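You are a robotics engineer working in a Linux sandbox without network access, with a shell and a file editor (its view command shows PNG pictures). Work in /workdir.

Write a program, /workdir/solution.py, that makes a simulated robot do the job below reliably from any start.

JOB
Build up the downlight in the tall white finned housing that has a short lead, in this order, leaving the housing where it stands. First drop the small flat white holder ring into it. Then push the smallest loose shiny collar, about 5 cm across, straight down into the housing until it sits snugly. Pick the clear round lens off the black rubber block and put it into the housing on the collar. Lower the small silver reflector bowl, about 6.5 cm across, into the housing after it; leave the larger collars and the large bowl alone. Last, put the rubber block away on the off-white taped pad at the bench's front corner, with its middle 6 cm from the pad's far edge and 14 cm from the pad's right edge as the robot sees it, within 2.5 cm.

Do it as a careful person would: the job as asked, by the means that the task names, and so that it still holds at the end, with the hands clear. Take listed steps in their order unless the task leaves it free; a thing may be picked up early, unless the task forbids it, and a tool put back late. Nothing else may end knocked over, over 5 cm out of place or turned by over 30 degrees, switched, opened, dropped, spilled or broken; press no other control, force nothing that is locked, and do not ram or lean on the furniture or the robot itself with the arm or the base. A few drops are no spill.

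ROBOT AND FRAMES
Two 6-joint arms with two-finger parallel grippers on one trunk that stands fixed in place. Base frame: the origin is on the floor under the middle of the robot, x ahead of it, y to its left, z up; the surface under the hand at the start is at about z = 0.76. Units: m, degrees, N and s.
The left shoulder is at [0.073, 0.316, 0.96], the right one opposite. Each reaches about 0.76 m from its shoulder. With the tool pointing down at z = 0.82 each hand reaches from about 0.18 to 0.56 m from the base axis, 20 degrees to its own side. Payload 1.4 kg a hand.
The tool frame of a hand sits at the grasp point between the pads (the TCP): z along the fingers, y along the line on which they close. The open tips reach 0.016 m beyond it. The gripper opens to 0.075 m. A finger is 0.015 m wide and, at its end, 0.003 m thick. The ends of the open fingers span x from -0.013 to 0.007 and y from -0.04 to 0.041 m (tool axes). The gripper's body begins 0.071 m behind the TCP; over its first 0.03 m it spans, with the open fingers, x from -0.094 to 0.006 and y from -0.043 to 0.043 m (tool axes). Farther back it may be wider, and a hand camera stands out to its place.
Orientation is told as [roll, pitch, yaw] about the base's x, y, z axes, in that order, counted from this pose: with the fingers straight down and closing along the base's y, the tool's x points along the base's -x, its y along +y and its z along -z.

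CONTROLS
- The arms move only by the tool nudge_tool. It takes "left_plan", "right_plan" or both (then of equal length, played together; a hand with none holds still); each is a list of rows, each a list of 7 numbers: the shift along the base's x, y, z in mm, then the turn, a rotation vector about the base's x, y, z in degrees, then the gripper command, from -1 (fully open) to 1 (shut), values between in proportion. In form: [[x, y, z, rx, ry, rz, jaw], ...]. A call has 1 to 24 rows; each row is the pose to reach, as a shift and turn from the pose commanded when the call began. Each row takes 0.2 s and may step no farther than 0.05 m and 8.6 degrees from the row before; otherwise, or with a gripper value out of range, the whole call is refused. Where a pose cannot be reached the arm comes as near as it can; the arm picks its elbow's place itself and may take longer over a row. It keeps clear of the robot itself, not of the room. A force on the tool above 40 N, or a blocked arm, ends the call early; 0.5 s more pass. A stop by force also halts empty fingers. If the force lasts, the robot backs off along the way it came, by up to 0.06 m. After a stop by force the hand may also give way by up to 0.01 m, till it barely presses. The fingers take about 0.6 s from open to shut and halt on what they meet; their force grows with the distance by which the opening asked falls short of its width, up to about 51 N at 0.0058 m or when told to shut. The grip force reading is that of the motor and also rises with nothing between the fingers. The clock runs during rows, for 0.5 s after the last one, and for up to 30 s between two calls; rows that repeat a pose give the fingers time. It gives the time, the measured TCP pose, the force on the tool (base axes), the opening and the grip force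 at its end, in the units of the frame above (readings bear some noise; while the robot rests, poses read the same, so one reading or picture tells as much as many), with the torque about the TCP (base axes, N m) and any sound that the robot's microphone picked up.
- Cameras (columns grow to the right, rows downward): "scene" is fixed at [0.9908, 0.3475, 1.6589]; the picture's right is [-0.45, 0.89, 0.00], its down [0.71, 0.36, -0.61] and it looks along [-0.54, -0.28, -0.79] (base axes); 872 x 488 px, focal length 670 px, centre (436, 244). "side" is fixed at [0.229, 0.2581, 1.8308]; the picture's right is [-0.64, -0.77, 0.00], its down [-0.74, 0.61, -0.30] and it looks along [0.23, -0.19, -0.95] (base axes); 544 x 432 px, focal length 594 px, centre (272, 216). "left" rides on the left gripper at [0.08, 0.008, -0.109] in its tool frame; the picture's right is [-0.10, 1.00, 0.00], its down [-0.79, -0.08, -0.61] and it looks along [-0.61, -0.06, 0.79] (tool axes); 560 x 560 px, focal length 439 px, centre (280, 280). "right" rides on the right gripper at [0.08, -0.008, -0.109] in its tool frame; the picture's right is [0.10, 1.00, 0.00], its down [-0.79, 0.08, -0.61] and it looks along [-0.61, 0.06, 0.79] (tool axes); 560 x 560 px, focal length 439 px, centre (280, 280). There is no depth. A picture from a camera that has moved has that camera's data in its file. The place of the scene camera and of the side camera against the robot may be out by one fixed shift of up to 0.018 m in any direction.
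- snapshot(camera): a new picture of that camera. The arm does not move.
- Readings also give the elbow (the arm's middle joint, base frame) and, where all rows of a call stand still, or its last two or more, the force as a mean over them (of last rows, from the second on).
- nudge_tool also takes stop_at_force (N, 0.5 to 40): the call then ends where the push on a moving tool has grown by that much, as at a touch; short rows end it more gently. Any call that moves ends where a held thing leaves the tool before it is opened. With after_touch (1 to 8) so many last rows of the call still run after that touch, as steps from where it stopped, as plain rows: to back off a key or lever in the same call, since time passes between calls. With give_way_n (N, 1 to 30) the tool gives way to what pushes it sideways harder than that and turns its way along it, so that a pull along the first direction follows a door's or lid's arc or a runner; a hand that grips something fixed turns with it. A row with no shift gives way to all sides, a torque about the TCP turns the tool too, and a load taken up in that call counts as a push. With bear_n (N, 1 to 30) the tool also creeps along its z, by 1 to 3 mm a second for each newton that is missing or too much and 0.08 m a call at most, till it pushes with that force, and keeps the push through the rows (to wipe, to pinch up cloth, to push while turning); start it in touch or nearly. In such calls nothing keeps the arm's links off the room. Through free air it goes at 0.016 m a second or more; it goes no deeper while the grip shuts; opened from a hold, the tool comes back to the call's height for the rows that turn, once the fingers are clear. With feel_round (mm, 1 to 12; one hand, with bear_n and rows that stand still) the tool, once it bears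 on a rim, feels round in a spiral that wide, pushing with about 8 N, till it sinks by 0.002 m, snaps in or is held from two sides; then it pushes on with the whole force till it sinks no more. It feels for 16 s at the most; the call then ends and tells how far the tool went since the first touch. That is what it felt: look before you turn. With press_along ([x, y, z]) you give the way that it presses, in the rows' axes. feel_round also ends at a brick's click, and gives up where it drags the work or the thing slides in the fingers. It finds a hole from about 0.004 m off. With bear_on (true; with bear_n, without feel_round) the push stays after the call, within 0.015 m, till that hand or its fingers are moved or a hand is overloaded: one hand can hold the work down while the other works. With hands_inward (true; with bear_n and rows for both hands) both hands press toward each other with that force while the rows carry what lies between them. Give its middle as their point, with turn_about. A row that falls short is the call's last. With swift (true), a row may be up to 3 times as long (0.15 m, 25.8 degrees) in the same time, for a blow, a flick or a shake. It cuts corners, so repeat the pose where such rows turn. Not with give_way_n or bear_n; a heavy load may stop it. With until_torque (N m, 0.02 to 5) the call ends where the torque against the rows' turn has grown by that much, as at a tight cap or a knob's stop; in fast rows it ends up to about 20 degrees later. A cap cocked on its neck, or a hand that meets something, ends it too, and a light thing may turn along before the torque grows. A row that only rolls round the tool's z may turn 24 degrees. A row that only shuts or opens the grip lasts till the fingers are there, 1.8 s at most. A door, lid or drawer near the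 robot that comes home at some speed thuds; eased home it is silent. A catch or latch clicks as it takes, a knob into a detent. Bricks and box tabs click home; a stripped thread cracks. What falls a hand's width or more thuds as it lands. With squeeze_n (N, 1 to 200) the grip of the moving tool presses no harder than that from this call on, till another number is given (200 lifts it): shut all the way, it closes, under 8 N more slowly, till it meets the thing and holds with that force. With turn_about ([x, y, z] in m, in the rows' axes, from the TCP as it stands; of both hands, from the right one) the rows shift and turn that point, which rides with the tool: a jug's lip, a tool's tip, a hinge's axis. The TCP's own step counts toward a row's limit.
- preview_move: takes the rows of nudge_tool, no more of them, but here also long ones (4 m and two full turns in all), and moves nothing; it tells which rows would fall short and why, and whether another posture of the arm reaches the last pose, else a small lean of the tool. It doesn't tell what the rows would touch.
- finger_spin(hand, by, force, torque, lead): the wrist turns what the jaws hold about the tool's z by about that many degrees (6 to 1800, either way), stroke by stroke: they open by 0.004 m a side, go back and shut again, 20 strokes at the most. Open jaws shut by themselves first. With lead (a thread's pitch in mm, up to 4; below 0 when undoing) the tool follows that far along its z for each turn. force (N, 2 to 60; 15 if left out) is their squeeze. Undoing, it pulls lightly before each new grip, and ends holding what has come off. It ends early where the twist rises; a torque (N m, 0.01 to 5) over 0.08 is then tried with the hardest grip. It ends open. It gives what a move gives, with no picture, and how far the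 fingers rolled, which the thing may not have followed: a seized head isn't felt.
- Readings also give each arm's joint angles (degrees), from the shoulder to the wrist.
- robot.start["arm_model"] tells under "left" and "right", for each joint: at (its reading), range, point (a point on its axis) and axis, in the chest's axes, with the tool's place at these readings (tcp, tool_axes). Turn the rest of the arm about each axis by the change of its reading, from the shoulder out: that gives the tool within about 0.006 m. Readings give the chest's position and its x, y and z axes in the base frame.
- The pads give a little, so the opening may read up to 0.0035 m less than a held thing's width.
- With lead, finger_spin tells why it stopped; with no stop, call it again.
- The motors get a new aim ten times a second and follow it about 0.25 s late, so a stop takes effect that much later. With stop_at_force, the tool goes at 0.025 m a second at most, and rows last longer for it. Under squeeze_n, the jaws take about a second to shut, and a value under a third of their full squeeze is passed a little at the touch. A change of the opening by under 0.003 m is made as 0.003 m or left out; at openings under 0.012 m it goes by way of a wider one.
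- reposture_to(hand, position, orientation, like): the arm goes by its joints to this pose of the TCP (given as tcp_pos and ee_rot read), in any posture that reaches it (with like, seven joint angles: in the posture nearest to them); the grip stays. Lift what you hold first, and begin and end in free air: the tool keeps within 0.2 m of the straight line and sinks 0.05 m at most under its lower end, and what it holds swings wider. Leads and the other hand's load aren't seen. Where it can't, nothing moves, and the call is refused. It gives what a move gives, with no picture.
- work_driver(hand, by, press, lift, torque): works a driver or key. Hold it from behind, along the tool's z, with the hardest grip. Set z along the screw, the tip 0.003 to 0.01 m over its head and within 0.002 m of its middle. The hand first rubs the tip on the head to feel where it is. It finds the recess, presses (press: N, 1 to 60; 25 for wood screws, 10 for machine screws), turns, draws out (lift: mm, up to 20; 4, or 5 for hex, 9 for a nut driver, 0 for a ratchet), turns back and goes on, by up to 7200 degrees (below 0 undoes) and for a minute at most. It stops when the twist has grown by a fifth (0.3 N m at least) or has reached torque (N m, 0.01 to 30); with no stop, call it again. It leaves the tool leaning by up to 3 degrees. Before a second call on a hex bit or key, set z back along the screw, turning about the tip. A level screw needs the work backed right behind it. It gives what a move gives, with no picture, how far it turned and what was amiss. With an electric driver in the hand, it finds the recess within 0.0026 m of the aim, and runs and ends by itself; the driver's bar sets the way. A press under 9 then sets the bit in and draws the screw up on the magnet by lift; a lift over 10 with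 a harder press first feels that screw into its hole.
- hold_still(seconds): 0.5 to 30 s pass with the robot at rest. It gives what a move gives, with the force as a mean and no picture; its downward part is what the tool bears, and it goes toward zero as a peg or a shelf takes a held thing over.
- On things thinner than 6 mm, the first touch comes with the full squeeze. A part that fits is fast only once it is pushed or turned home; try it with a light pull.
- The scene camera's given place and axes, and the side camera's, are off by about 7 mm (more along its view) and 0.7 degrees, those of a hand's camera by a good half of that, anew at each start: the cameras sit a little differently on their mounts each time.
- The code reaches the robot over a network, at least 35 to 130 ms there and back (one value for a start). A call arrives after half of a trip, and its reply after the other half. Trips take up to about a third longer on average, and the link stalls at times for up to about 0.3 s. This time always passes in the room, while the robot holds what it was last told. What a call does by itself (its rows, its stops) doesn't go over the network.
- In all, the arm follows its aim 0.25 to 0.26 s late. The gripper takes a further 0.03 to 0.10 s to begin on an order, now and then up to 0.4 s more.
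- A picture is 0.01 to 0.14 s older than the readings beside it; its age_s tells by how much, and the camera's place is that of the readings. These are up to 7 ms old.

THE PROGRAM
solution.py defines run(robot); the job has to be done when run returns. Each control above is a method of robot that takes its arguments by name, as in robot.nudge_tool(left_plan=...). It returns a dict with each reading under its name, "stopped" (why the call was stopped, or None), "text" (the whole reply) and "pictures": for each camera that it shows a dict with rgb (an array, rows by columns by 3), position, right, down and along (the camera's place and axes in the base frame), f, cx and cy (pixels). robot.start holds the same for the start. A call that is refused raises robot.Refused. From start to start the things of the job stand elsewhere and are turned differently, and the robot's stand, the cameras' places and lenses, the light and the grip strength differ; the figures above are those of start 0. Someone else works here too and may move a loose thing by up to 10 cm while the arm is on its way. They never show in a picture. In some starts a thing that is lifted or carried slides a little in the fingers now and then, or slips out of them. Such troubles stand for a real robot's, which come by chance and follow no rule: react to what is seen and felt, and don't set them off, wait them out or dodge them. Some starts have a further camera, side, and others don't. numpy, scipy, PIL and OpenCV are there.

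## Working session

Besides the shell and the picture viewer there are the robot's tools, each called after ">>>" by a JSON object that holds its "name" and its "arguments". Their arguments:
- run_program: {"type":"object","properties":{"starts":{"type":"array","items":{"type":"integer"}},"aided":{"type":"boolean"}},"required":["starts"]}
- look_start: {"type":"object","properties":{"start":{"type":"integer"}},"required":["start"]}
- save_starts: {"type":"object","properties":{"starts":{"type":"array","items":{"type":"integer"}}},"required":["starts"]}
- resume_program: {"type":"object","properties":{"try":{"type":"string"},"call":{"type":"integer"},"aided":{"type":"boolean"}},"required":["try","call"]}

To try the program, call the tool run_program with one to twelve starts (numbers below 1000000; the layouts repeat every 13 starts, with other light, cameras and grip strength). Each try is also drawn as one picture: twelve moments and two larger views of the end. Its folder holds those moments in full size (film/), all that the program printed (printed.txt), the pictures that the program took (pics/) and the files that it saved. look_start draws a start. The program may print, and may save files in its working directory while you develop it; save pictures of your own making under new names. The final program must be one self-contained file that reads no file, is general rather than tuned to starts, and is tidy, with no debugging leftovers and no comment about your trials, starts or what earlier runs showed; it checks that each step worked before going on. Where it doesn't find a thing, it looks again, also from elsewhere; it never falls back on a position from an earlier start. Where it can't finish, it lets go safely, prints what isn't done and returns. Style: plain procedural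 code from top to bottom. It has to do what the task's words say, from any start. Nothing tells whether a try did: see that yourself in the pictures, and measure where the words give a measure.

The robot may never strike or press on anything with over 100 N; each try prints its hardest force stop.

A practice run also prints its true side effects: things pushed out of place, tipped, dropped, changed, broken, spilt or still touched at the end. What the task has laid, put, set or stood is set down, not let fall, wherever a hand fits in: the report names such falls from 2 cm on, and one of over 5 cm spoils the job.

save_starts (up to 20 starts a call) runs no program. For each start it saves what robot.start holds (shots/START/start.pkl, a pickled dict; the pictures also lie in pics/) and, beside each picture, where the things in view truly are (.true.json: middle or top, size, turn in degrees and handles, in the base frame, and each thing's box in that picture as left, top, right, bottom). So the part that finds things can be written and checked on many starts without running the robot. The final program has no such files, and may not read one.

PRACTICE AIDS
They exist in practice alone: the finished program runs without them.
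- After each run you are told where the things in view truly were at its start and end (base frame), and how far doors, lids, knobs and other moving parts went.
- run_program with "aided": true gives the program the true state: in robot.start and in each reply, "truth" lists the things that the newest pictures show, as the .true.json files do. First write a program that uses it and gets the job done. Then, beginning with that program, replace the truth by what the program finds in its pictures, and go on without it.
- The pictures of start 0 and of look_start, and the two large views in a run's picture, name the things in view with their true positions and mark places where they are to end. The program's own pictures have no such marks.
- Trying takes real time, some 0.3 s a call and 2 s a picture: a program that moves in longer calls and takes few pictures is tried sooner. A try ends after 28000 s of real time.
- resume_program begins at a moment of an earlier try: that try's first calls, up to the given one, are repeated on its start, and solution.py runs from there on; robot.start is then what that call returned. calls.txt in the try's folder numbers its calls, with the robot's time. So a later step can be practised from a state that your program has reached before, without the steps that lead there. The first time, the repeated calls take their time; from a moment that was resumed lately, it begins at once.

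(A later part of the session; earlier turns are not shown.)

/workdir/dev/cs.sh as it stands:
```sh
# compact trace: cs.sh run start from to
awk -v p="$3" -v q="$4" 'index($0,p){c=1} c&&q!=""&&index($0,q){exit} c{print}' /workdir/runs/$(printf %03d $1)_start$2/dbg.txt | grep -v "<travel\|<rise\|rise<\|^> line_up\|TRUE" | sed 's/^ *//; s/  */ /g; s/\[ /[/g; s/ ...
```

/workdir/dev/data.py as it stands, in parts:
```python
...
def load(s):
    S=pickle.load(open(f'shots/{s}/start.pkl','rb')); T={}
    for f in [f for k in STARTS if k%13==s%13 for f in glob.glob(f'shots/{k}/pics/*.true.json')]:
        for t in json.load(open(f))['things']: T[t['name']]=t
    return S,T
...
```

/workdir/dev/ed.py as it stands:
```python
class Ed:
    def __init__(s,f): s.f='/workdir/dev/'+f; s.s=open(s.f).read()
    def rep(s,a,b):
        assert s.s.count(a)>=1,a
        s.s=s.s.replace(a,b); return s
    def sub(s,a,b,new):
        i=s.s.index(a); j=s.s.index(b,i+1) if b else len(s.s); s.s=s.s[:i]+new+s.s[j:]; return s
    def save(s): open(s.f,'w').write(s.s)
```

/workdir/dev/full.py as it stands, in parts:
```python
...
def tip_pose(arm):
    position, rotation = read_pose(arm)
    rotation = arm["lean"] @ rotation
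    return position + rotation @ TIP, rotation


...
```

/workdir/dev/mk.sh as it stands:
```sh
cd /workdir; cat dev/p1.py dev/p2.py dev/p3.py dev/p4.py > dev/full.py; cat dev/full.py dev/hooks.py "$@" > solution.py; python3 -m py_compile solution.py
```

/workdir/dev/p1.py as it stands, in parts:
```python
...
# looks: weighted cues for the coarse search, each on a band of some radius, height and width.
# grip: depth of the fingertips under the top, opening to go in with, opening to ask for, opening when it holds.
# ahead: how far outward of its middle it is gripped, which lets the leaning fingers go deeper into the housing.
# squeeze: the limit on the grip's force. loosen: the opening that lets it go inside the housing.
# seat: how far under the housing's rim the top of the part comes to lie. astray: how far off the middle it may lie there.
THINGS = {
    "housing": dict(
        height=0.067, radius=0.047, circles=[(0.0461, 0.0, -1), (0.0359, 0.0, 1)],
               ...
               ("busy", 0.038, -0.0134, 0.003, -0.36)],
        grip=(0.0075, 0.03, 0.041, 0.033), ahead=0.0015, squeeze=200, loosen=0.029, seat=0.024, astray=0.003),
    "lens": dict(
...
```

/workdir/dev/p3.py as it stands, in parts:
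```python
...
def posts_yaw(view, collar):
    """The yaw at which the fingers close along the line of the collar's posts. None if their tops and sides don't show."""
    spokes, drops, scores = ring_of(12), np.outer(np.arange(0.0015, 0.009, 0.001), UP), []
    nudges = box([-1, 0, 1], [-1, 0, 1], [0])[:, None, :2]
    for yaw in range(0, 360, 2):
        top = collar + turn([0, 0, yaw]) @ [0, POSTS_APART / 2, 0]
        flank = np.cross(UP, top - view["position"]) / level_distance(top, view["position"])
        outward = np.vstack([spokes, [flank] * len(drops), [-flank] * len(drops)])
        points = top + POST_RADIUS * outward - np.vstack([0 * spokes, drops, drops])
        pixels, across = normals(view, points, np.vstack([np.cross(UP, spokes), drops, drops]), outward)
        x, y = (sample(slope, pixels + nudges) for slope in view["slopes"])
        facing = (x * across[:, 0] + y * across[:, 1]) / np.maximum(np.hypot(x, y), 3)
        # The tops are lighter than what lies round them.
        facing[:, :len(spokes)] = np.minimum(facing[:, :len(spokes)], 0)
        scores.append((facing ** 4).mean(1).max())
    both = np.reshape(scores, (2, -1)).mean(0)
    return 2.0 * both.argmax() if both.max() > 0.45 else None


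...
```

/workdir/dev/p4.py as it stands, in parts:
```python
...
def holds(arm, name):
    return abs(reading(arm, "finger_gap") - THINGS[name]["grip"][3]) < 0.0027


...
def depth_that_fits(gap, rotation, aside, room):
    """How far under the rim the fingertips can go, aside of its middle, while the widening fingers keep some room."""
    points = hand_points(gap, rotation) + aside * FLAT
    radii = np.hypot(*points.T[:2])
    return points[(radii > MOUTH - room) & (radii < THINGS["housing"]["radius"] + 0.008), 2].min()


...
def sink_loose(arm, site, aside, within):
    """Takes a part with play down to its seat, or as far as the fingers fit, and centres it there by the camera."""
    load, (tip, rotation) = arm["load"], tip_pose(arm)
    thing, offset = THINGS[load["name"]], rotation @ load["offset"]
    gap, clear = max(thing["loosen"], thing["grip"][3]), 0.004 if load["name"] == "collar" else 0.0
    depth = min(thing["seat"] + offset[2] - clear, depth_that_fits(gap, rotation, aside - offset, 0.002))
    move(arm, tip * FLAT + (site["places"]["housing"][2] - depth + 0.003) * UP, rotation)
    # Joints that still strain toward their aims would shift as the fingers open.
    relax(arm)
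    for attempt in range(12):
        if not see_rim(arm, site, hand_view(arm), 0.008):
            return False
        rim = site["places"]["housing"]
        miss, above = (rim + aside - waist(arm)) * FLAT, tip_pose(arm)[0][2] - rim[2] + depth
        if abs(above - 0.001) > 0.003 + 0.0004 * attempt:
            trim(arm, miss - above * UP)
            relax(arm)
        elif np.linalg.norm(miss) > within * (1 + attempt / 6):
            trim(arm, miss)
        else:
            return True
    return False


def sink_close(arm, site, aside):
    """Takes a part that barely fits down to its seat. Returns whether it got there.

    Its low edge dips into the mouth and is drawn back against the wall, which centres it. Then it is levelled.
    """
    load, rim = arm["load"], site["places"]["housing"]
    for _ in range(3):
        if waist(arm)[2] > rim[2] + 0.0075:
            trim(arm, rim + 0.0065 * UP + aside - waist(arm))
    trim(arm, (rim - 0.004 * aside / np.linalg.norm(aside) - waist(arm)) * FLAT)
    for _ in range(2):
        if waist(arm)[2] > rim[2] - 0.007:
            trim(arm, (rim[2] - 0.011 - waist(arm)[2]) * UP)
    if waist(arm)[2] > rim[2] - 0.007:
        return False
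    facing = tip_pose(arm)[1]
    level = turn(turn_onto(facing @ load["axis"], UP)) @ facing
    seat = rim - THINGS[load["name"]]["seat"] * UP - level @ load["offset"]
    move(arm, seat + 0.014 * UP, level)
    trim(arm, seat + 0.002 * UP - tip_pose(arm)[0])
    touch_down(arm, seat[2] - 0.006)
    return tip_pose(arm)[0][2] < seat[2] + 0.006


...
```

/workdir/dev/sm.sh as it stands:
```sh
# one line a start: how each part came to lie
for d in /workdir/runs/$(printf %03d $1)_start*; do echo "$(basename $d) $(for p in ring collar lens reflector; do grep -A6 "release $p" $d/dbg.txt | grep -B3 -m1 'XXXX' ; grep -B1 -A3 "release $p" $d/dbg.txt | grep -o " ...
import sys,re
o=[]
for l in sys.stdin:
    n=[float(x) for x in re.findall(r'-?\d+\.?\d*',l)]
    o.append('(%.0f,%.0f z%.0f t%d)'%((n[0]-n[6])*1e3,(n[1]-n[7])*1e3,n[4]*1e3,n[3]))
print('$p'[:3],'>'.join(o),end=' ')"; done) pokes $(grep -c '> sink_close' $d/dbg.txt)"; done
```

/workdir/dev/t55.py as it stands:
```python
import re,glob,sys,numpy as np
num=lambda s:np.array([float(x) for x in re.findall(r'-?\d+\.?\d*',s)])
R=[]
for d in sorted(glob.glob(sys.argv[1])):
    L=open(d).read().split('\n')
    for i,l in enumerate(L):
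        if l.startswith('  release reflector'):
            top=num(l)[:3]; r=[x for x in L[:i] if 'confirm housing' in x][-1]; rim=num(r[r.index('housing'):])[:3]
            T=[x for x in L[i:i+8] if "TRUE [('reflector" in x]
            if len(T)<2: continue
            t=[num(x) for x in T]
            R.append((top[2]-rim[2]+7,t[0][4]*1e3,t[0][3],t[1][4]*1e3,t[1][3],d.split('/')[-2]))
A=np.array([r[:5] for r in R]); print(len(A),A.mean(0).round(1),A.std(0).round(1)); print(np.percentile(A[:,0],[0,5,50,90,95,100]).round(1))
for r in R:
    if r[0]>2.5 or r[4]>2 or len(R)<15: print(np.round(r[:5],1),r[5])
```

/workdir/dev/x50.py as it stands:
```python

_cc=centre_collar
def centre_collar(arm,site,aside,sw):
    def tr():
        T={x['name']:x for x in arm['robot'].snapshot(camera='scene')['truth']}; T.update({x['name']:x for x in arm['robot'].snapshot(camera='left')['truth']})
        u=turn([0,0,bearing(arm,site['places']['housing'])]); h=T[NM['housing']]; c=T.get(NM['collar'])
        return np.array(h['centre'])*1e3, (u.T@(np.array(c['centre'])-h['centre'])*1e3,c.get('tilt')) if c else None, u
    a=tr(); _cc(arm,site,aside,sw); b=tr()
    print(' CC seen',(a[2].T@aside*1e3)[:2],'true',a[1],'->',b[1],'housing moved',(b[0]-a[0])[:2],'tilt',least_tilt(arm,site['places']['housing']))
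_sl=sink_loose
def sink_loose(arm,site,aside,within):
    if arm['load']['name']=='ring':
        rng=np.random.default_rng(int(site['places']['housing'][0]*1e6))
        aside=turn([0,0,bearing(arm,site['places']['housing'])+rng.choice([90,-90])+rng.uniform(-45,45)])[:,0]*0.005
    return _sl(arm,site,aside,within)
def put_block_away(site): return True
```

```bash
cd /workdir; for d in runs/099_*; do echo $d; grep -h " CC seen" $d/dbg.txt | sed 's/array//g';  done; sh dev/sm.sh 99; python3 dev/t55.py '/workdir/runs/099*_start*/dbg.txt'
```

```text
runs/099_start221
 CC seen [-3.9 -5.8] true (([-3. , -6.6, -4. ]), 0) -> (([-1.8, -1.3, -4. ]), 0) housing moved [0. 0.] tilt 31
runs/099_start225
runs/099_start226
 CC seen [-2.2  6.6] true (([-0.8,  6. , -4. ]), 0) -> (([-1.3,  0.7, -4. ]), 0) housing moved [0. 0.] tilt 25
runs/099_start227
runs/099_start228
runs/099_start229
 CC seen [-1.8  4. ] true (([-0.8,  4. , -4. ]), 0) -> (([ 1.3, -0.5, -4. ]), 0) housing moved [0. 0.] tilt 25
runs/099_start230
 CC seen [ 0.4 -4.2] true (([-0.1, -5.1, -2. ]), 4) -> (([-0.2,  1. , -2. ]), 4) housing moved [0. 0.] tilt 25
runs/099_start231
 CC seen [-0.7 -3.1] true (([ 0.6, -3.1, -4. ]), 0) -> (([ 1.4, -0.4, -4. ]), 0) housing moved [0. 0.] tilt 23
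099_start221 rin (-3,-5 z809 t1)>(-4,-5 z776 t0) col (-3,-5 z783 t2)>(-4,-6 z776 t0) len (-2,-1 z809 t1)>(-1,-1 z804 t0) ref (0,0 z795 t0)  pokes 1
099_start225 rin (3,4 z814 t1)>(6,4 z776 t0) col (5,1 z779 t2)>(5,1 z776 t0) len (3,2 z809 t1)>(3,3 z804 t0) ref (0,0 z794 t1)>(0,0 z794 t1)  pokes 1
099_start226 rin (-1,5 z810 t4)>(-1,5 z776 t0) col (1,6 z781 t2) len (0,0 z804 t3)>(0,0 z804 t0) ref (0,0 z795 t0)>(0,0 z795 t0)  pokes 1
099_start227 rin (2,-6 z807 t2)>(2,-6 z776 t0) col (4,-6 z779 t1)>(4,-6 z776 t0) len (2,-2 z809 t1)>(2,-3 z804 t0) ref (0,-1 z795 t0)>(0,-1 z795 t0)  pokes 1
099_start228 rin (0,-4 z814 t1)>(1,-4 z776 t0) col (3,-3 z783 t1)>(2,-3 z775 t4) len (2,-2 z809 t1)>(1,-2 z803 t4) ref (0,-1 z795 t1)>(-1,0 z794 t1)  pokes 1
099_start229 rin (2,5 z808 t3)>(2,5 z776 t0) col (1,5 z781 t2) len (4,-2 z804 t1)>(4,-1 z804 t3) ref (0,0 z795 t1)>(0,0 z795 t1)  pokes 1
099_start230 rin (-2,-4 z810 t1)>(0,-5 z776 t0) col (0,-4 z778 t2)>(-1,-5 z776 t4) len (2,1 z805 t3)>(2,1 z804 t4) ref (0,0 z795 t0)>(0,0 z795 t0)  pokes 1
099_start231 rin (-3,-4 z815 t2)>(-3,-3 z776 t0) col (-2,-4 z783 t1)>(-1,-3 z776 t0) len (2,-2 z805 t1)>(2,-2 z804 t0) ref (-1,0 z795 t1)>(-1,0 z795 t1)  pokes 1
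8 [1.200e+00 7.949e+02 5.000e-01 7.948e+02 5.000e-01] [1.1 0.3 0.5 0.4 0.5]
[-0.7 -0.5  1.4  2.3  2.6  2.9]
[  1. 795.   0. 795.   0.] 099_start221
[  2. 794.   1. 794.   1.] 099_start225
[-2.00e-01  7.95e+02  0.00e+00  7.95e+02  0.00e+00] 099_start226
[  0.9 795.    0.  795.    0. ] 099_start227
[  1.9 795.    1.  794.    1. ] 099_start228
[  1.9 795.    1.  795.    1. ] 099_start229
[-7.00e-01  7.95e+02  0.00e+00  7.95e+02  0.00e+00] 099_start230
[  2.9 795.    1.  795.    1. ] 099_start231
```

```bash
cd /workdir; for s in 228 230; do echo "== $s"; W=170 sh dev/cs.sh 99 $s "release ring" "> build_in ['collar" ; W=170 sh dev/cs.sh 99 $s "> sink_loose [0.0005" "> build_in ['lens" | grep -v "^\[.*rim" | head -50; done
```

```text
== 228
release ring top [596.2 23.2 824.9] off [-1.1 0.1 2.5]
. 43 gap>41.0 tip [598.1 23.7 822.4] 40.7/0 rin-H [1 -4] bot 776 t0
. 44 gap>0.0 tip [598.1 23.3 822.6] 0.0/14 rin-H [1 -4] bot 776 t0
> look_inside ['ring'] t=38.2 call=45
[12] look_inside housing [595.5 29.5 835.6] d [-1. 2.2 1. ] tilt [0.1 0.3] q 0.90
[13] look_inside ring [596.5 25.7 787.6] d [1.2 -3.8 1. ] tilt [-0.1 -0.3] q 0.99
< tip [627.7 34.8 941.8] gap 0.0 [1.2 -3.8 0. ]
> sink_loose [0.0005] t=70.5 call=77
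. 78 move<sink_loose tip [601.2 26.4 805.5] 33.4/0 col-H [3 -1] bot 779 t0
. 79 sink_loose<g tip [602. 26. 805.2] 33.4/0 col-H [4 -1] bot 779 t0
. 81 trim<sink_loose tip [599.6 24.7 806.5] 33.4/0 col-H [1 -3] bot 779 t1
. 82 sink_loose<g tip [600. 24.3 805.4] 33.4/0 col-H [2 -3] bot 779 t1
. 84 trim<sink_loose tip [598.1 24.5 807.8] 33.4/0 col-H [0 -3] bot 780 t1
. 85 sink_loose<g tip [598.6 23.8 807.8] 33.4/0 col-H [1 -4] bot 781 t1
. 87 trim<sink_loose tip [601.7 24.1 809.8] 33.4/0 col-H [3 -3] bot 783 t1
release collar top [598.2 25.3 815.7] off [-3.4 1.2 5.9]
. 89 gap>29.0 tip [601.9 24.6 809.6] 28.5/0 col-H [2 -3] bot 775 t4
> look_inside ['collar'] t=79.9 call=90
[27] look_inside housing [595.9 29.5 836.1] d [-0.8 0.9 2. ] tilt [-0.1 0.1] q 0.92
[28] look_inside collar [596.5 27.7 813.4] d [0.6 -1.7 1.4] tilt [-2.1 -5.7] q 0.62
[29] look_inside ring [600.9 30.9 797.6] d [5. 1.5 10.5] tilt [0.2 0.4] q 0.36
< tip [624.3 35.9 929.2] gap 28.5 [0.6 -1.7 0. ]
> press_collar [] t=82.2 call=93
. 94 gap>0.0 tip [624.3 35.9 936.7] 0.0/36 col-H [2 -3] bot 775 t4
. 98 move<reach_in tip [599.8 25.3 825.1] 0.0/35 col-H [2 -3] bot 775 t4
. 99 trim<settle tip [594.7 24.9 818. ] 0.0/35 col-H [2 -3] bot 775 t4
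. 100 trim<settle tip [596.2 26.5 817.3] 0.0/36 col-H [2 -3] bot 775 t4
. 102 trim<settle tip [594.8 23.9 812.8] 0.0/35 col-H [2 -3] bot 775 t4
. 103 trim<settle tip [597.9 25. 813.6] 0.0/35 col-H [2 -3] bot 775 t4
. 104 trim<settle tip [596.8 23.4 812.9] 0.0/35 col-H [2 -3] bot 775 t4
. 105 press_collar<g tip [596.5 24.8 810.4] 0.0/35 col-H [2 -3] bot 775 t4
. 106 press_collar<g tip [595.3 25.9 807.5] 0.0/35 col-H [2 -3] bot 775 t4
. 107 press_collar<g tip [592.3 24. 804.8] 0.0/35 col-H [2 -3] bot 775 t4
. 108 press_collar<g tip [598.4 22.6 812.7] 0.0/35 col-H [4 -4] bot 775 t4
< tip [596.6 24.4 844.8] gap 0.0 None
> look_inside ['collar'] t=96.0 call=109
[32] look_inside housing [595.3 28.5 835. ] d [-0.4 1.8 1.5] tilt [-0.2 0.2] q 0.91
[33] look_inside collar [598.5 24.5 819.8] d [3.3 -3.9 8.8] tilt [-4.3 -0.7] q 0.58
[34] look_inside ring [602.2 29. 796.6] d [7.2 0.7 10.6] tilt [0.3 -0.2] q 0.35
< tip [624.5 33.8 925.3] gap 0.0 [3.3 -3.9 0. ]
== 230
release ring top [617.6 196.7 820. ] off [1.3 -0.6 4. ]
. 36 gap>41.0 tip [616.6 196.8 814.3] 40.9/0 rin-H [0 -5] bot 776 t0
. 37 gap>0.0 tip [616.9 196. 816.5] 0.0/8 rin-H [0 -5] bot 776 t0
> look_inside ['ring'] t=30.0 call=38
[11] look_inside housing [620. 202.5 836. ] d [0.5 2.4 3.1] tilt [-0.3 0.1] q 0.94
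[12] look_inside ring [619.8 197.6 788. ] d [-0.1 -4.6 0.9] tilt [0.7 0.2] q 0.95
< tip [651.6 215.5 927.1] gap 0.0 [-0.1 -4.6 0. ]
> sink_loose [0.0005] t=67.1 call=76
. 77 move<sink_loose tip [622.4 202.1 802.7] 33.4/0 col-H [2 1] bot 778 t2
. 78 sink_loose<g tip [622.5 201.6 803. ] 33.4/0 col-H [3 0] bot 778 t2
. 80 trim<sink_loose tip [619.2 196.4 804. ] 33.4/0 col-H [0 -4] bot 778 t2
release collar top [618.7 196.5 813.1] off [-0.5 0.1 9.1]
. 82 gap>29.0 tip [619.2 196.5 803.1] 28.4/0 col-H [-1 -5] bot 776 t4
> look_inside ['collar'] t=72.3 call=83
[27] look_inside housing [619.3 201.5 836.6] d [0.8 1. 3.7] tilt [-0. 1.1] q 0.96
[28] look_inside collar [618.5 197.3 813.8] d [-0.3 -4.2 1.2] tilt [-0.1 0.5] q 0.56
[29] look_inside ring [617.5 201. 800.1] d [-0.8 -0.5 12.4] tilt [0.7 -0.4] q 0.34
< tip [652.5 213.4 923.1] gap 28.400000000000002 [-0.3 -4.2 0. ]
> centre_collar [] t=74.4 call=88
. 89 gap>29.0 tip [652.5 213.5 922.9] 28.4/0 col-H [-1 -5] bot 776 t4
. 93 move<reach_in tip [620.2 197.2 820.1] 28.4/0 col-H [-1 -5] bot 776 t4
. 94 trim<settle tip [618.1 195. 813.9] 28.4/0 col-H [-1 -5] bot 776 t4
. 95 trim<settle tip [618.5 197.6 814.1] 28.4/0 col-H [-1 -5] bot 776 t4
. 96 trim<settle tip [618.5 195.7 816.4] 28.4/0 col-H [-1 -5] bot 776 t4
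. 98 trim<settle tip [620.4 194. 816. ] 28.4/0 col-H [-1 -5] bot 776 t4
. 99 trim<settle tip [617.3 195.2 809.9] 28.4/0 col-H [-1 -5] bot 776 t4
. 100 trim<settle tip [618.4 192.4 814.5] 28.4/0 col-H [-1 -5] bot 776 t4
. 101 trim<settle tip [623.2 194.1 810.9] 28.4/0 col-H [-1 -5] bot 776 t4
. 102 trim<settle tip [618.2 194.9 803.4] 28.4/0 col-H [-1 -5] bot 776 t4
. 104 trim<centre_collar tip [619.3 201.4 801.8] 28.6/0 col-H [0 1] bot 776 t4
CC seen [0.4 -4.2] true (array([-0.1, -5.1, -2. ]), 4) -> (array([-0.2, 1. , -2. ]), 4) housing moved [0. 0.] tilt 25
> look_inside ['collar'] t=87.3 call=108
[34] look_inside housing [618.8 201.4 836.9] d [0.3 1.5 4.5] tilt [-0.2 1.1] q 0.97
[35] look_inside collar [618.8 202.3 813.8] d [0.5 1. 0.8] tilt [0.6 0.5] q 0.66
[36] look_inside ring [618.2 205.7 802.2] d [0.4 4.4 14.2] tilt [1.3 -0.2] q 0.38
< tip [654.1 214.2 924.1] gap 28.400000000000002 [0.4 1. 0. ]
> press_collar [] t=89.6 call=111
. 112 gap>0.0 tip [653.5 214.6 923.6] 0.0/37 col-H [0 1] bot 776 t4
. 116 move<reach_in tip [622.4 200.4 823.8] 0.0/38 col-H [0 1] bot 776 t4
. 117 trim<settle tip [620. 200.5 818.5] 0.0/38 col-H [0 1] bot 776 t4
. 119 trim<settle tip [620. 203. 810.4] 0.0/37 col-H [0 1] bot 776 t4
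. 120 press_collar<g tip [618.9 202.1 808.4] 0.0/38 col-H [0 1] bot 776 t4
. 121 press_collar<g tip [618.4 201.2 806.7] 0.0/38 col-H [0 1] bot 776 t4
. 122 press_collar<g tip [616.3 200.9 804. ] 0.0/37 col-H [0 1] bot 775 t4
. 123 press_collar<g tip [619.2 200.7 810.4] 0.0/37 col-H [0 1] bot 776 t4
< tip [617.6 201. 844.4] gap 0.0 None
> look_inside ['collar'] t=100.3 call=124
[39] look_inside housing [620.3 201.7 836. ] d [0.7 0.5 3.6] tilt [-0.4 0.1] q 0.97
[40] look_inside collar [621. 202.9 813.4] d [0.7 1.4 1.3] tilt [-0.5 -0.4] q 0.66
[41] look_inside ring [620.9 206. 801.1] d [0.6 4.6 14.1] tilt [1.4 -0.1] q 0.41
< tip [652.6 216.4 926.2] gap 0.0 [0.7 1.4 0. ]
```

```bash
cd /workdir; python3 - <<'E'
import sys; sys.path.insert(0,'/workdir/dev')
from ed import Ed
e=Ed('p4.py')
e.rep('''    gap, clear = max(thing["loosen"], thing["grip"][3]), 0.004 if load["name"] == "collar" else 0.0
    depth = min(thing["seat"] + offset[2] - clear, depth_that_fits(gap, rotation, aside - offset, 0.002))
''','''    depth = min(thing["seat"] + offset[2] - thing.get("clear", 0.0),
                depth_that_fits(max(thing["loosen"], thing["grip"][3]), rotation, aside - offset, 0.002))
''')
e.rep("return tip_pose(arm)[0][2] < seat[2] + 0.006","return tip_pose(arm)[0][2] < seat[2] + 0.0045")
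e.save()
e=Ed('p1.py'); e.rep('seat=0.024, astray=0.003','seat=0.024, clear=0.009, astray=0.003')
e.rep('''# seat: how far under the housing's rim the top of the part comes to lie. astray: how far off the middle it may lie there.
''','''# seat: how far under the housing's rim the top of the part comes to lie. astray: how far off the middle it may lie there.
# clear: how far over its seat it is centred, so that it doesn't drag the part below along.
''')
e.rep('''# grip: depth of the fingertips under the top, opening to go in with, opening to ask for, opening when it holds.
''','''# grip: depth of the fingertips under the top, opening to go in with, opening to ask for, opening when it holds.
#   The collar and the reflector are held from inside, by spreading the fingers.
''')
e.save()
e=Ed('p3.py'); e.rep("both.max() > 0.45","both.max() > 0.5").save()
E
cat > dev/x51.py <<'E'

PARTS=['ring','collar']
E
sh dev/mk.sh dev/x50.py dev/x51.py
```

```text
(no output)
```

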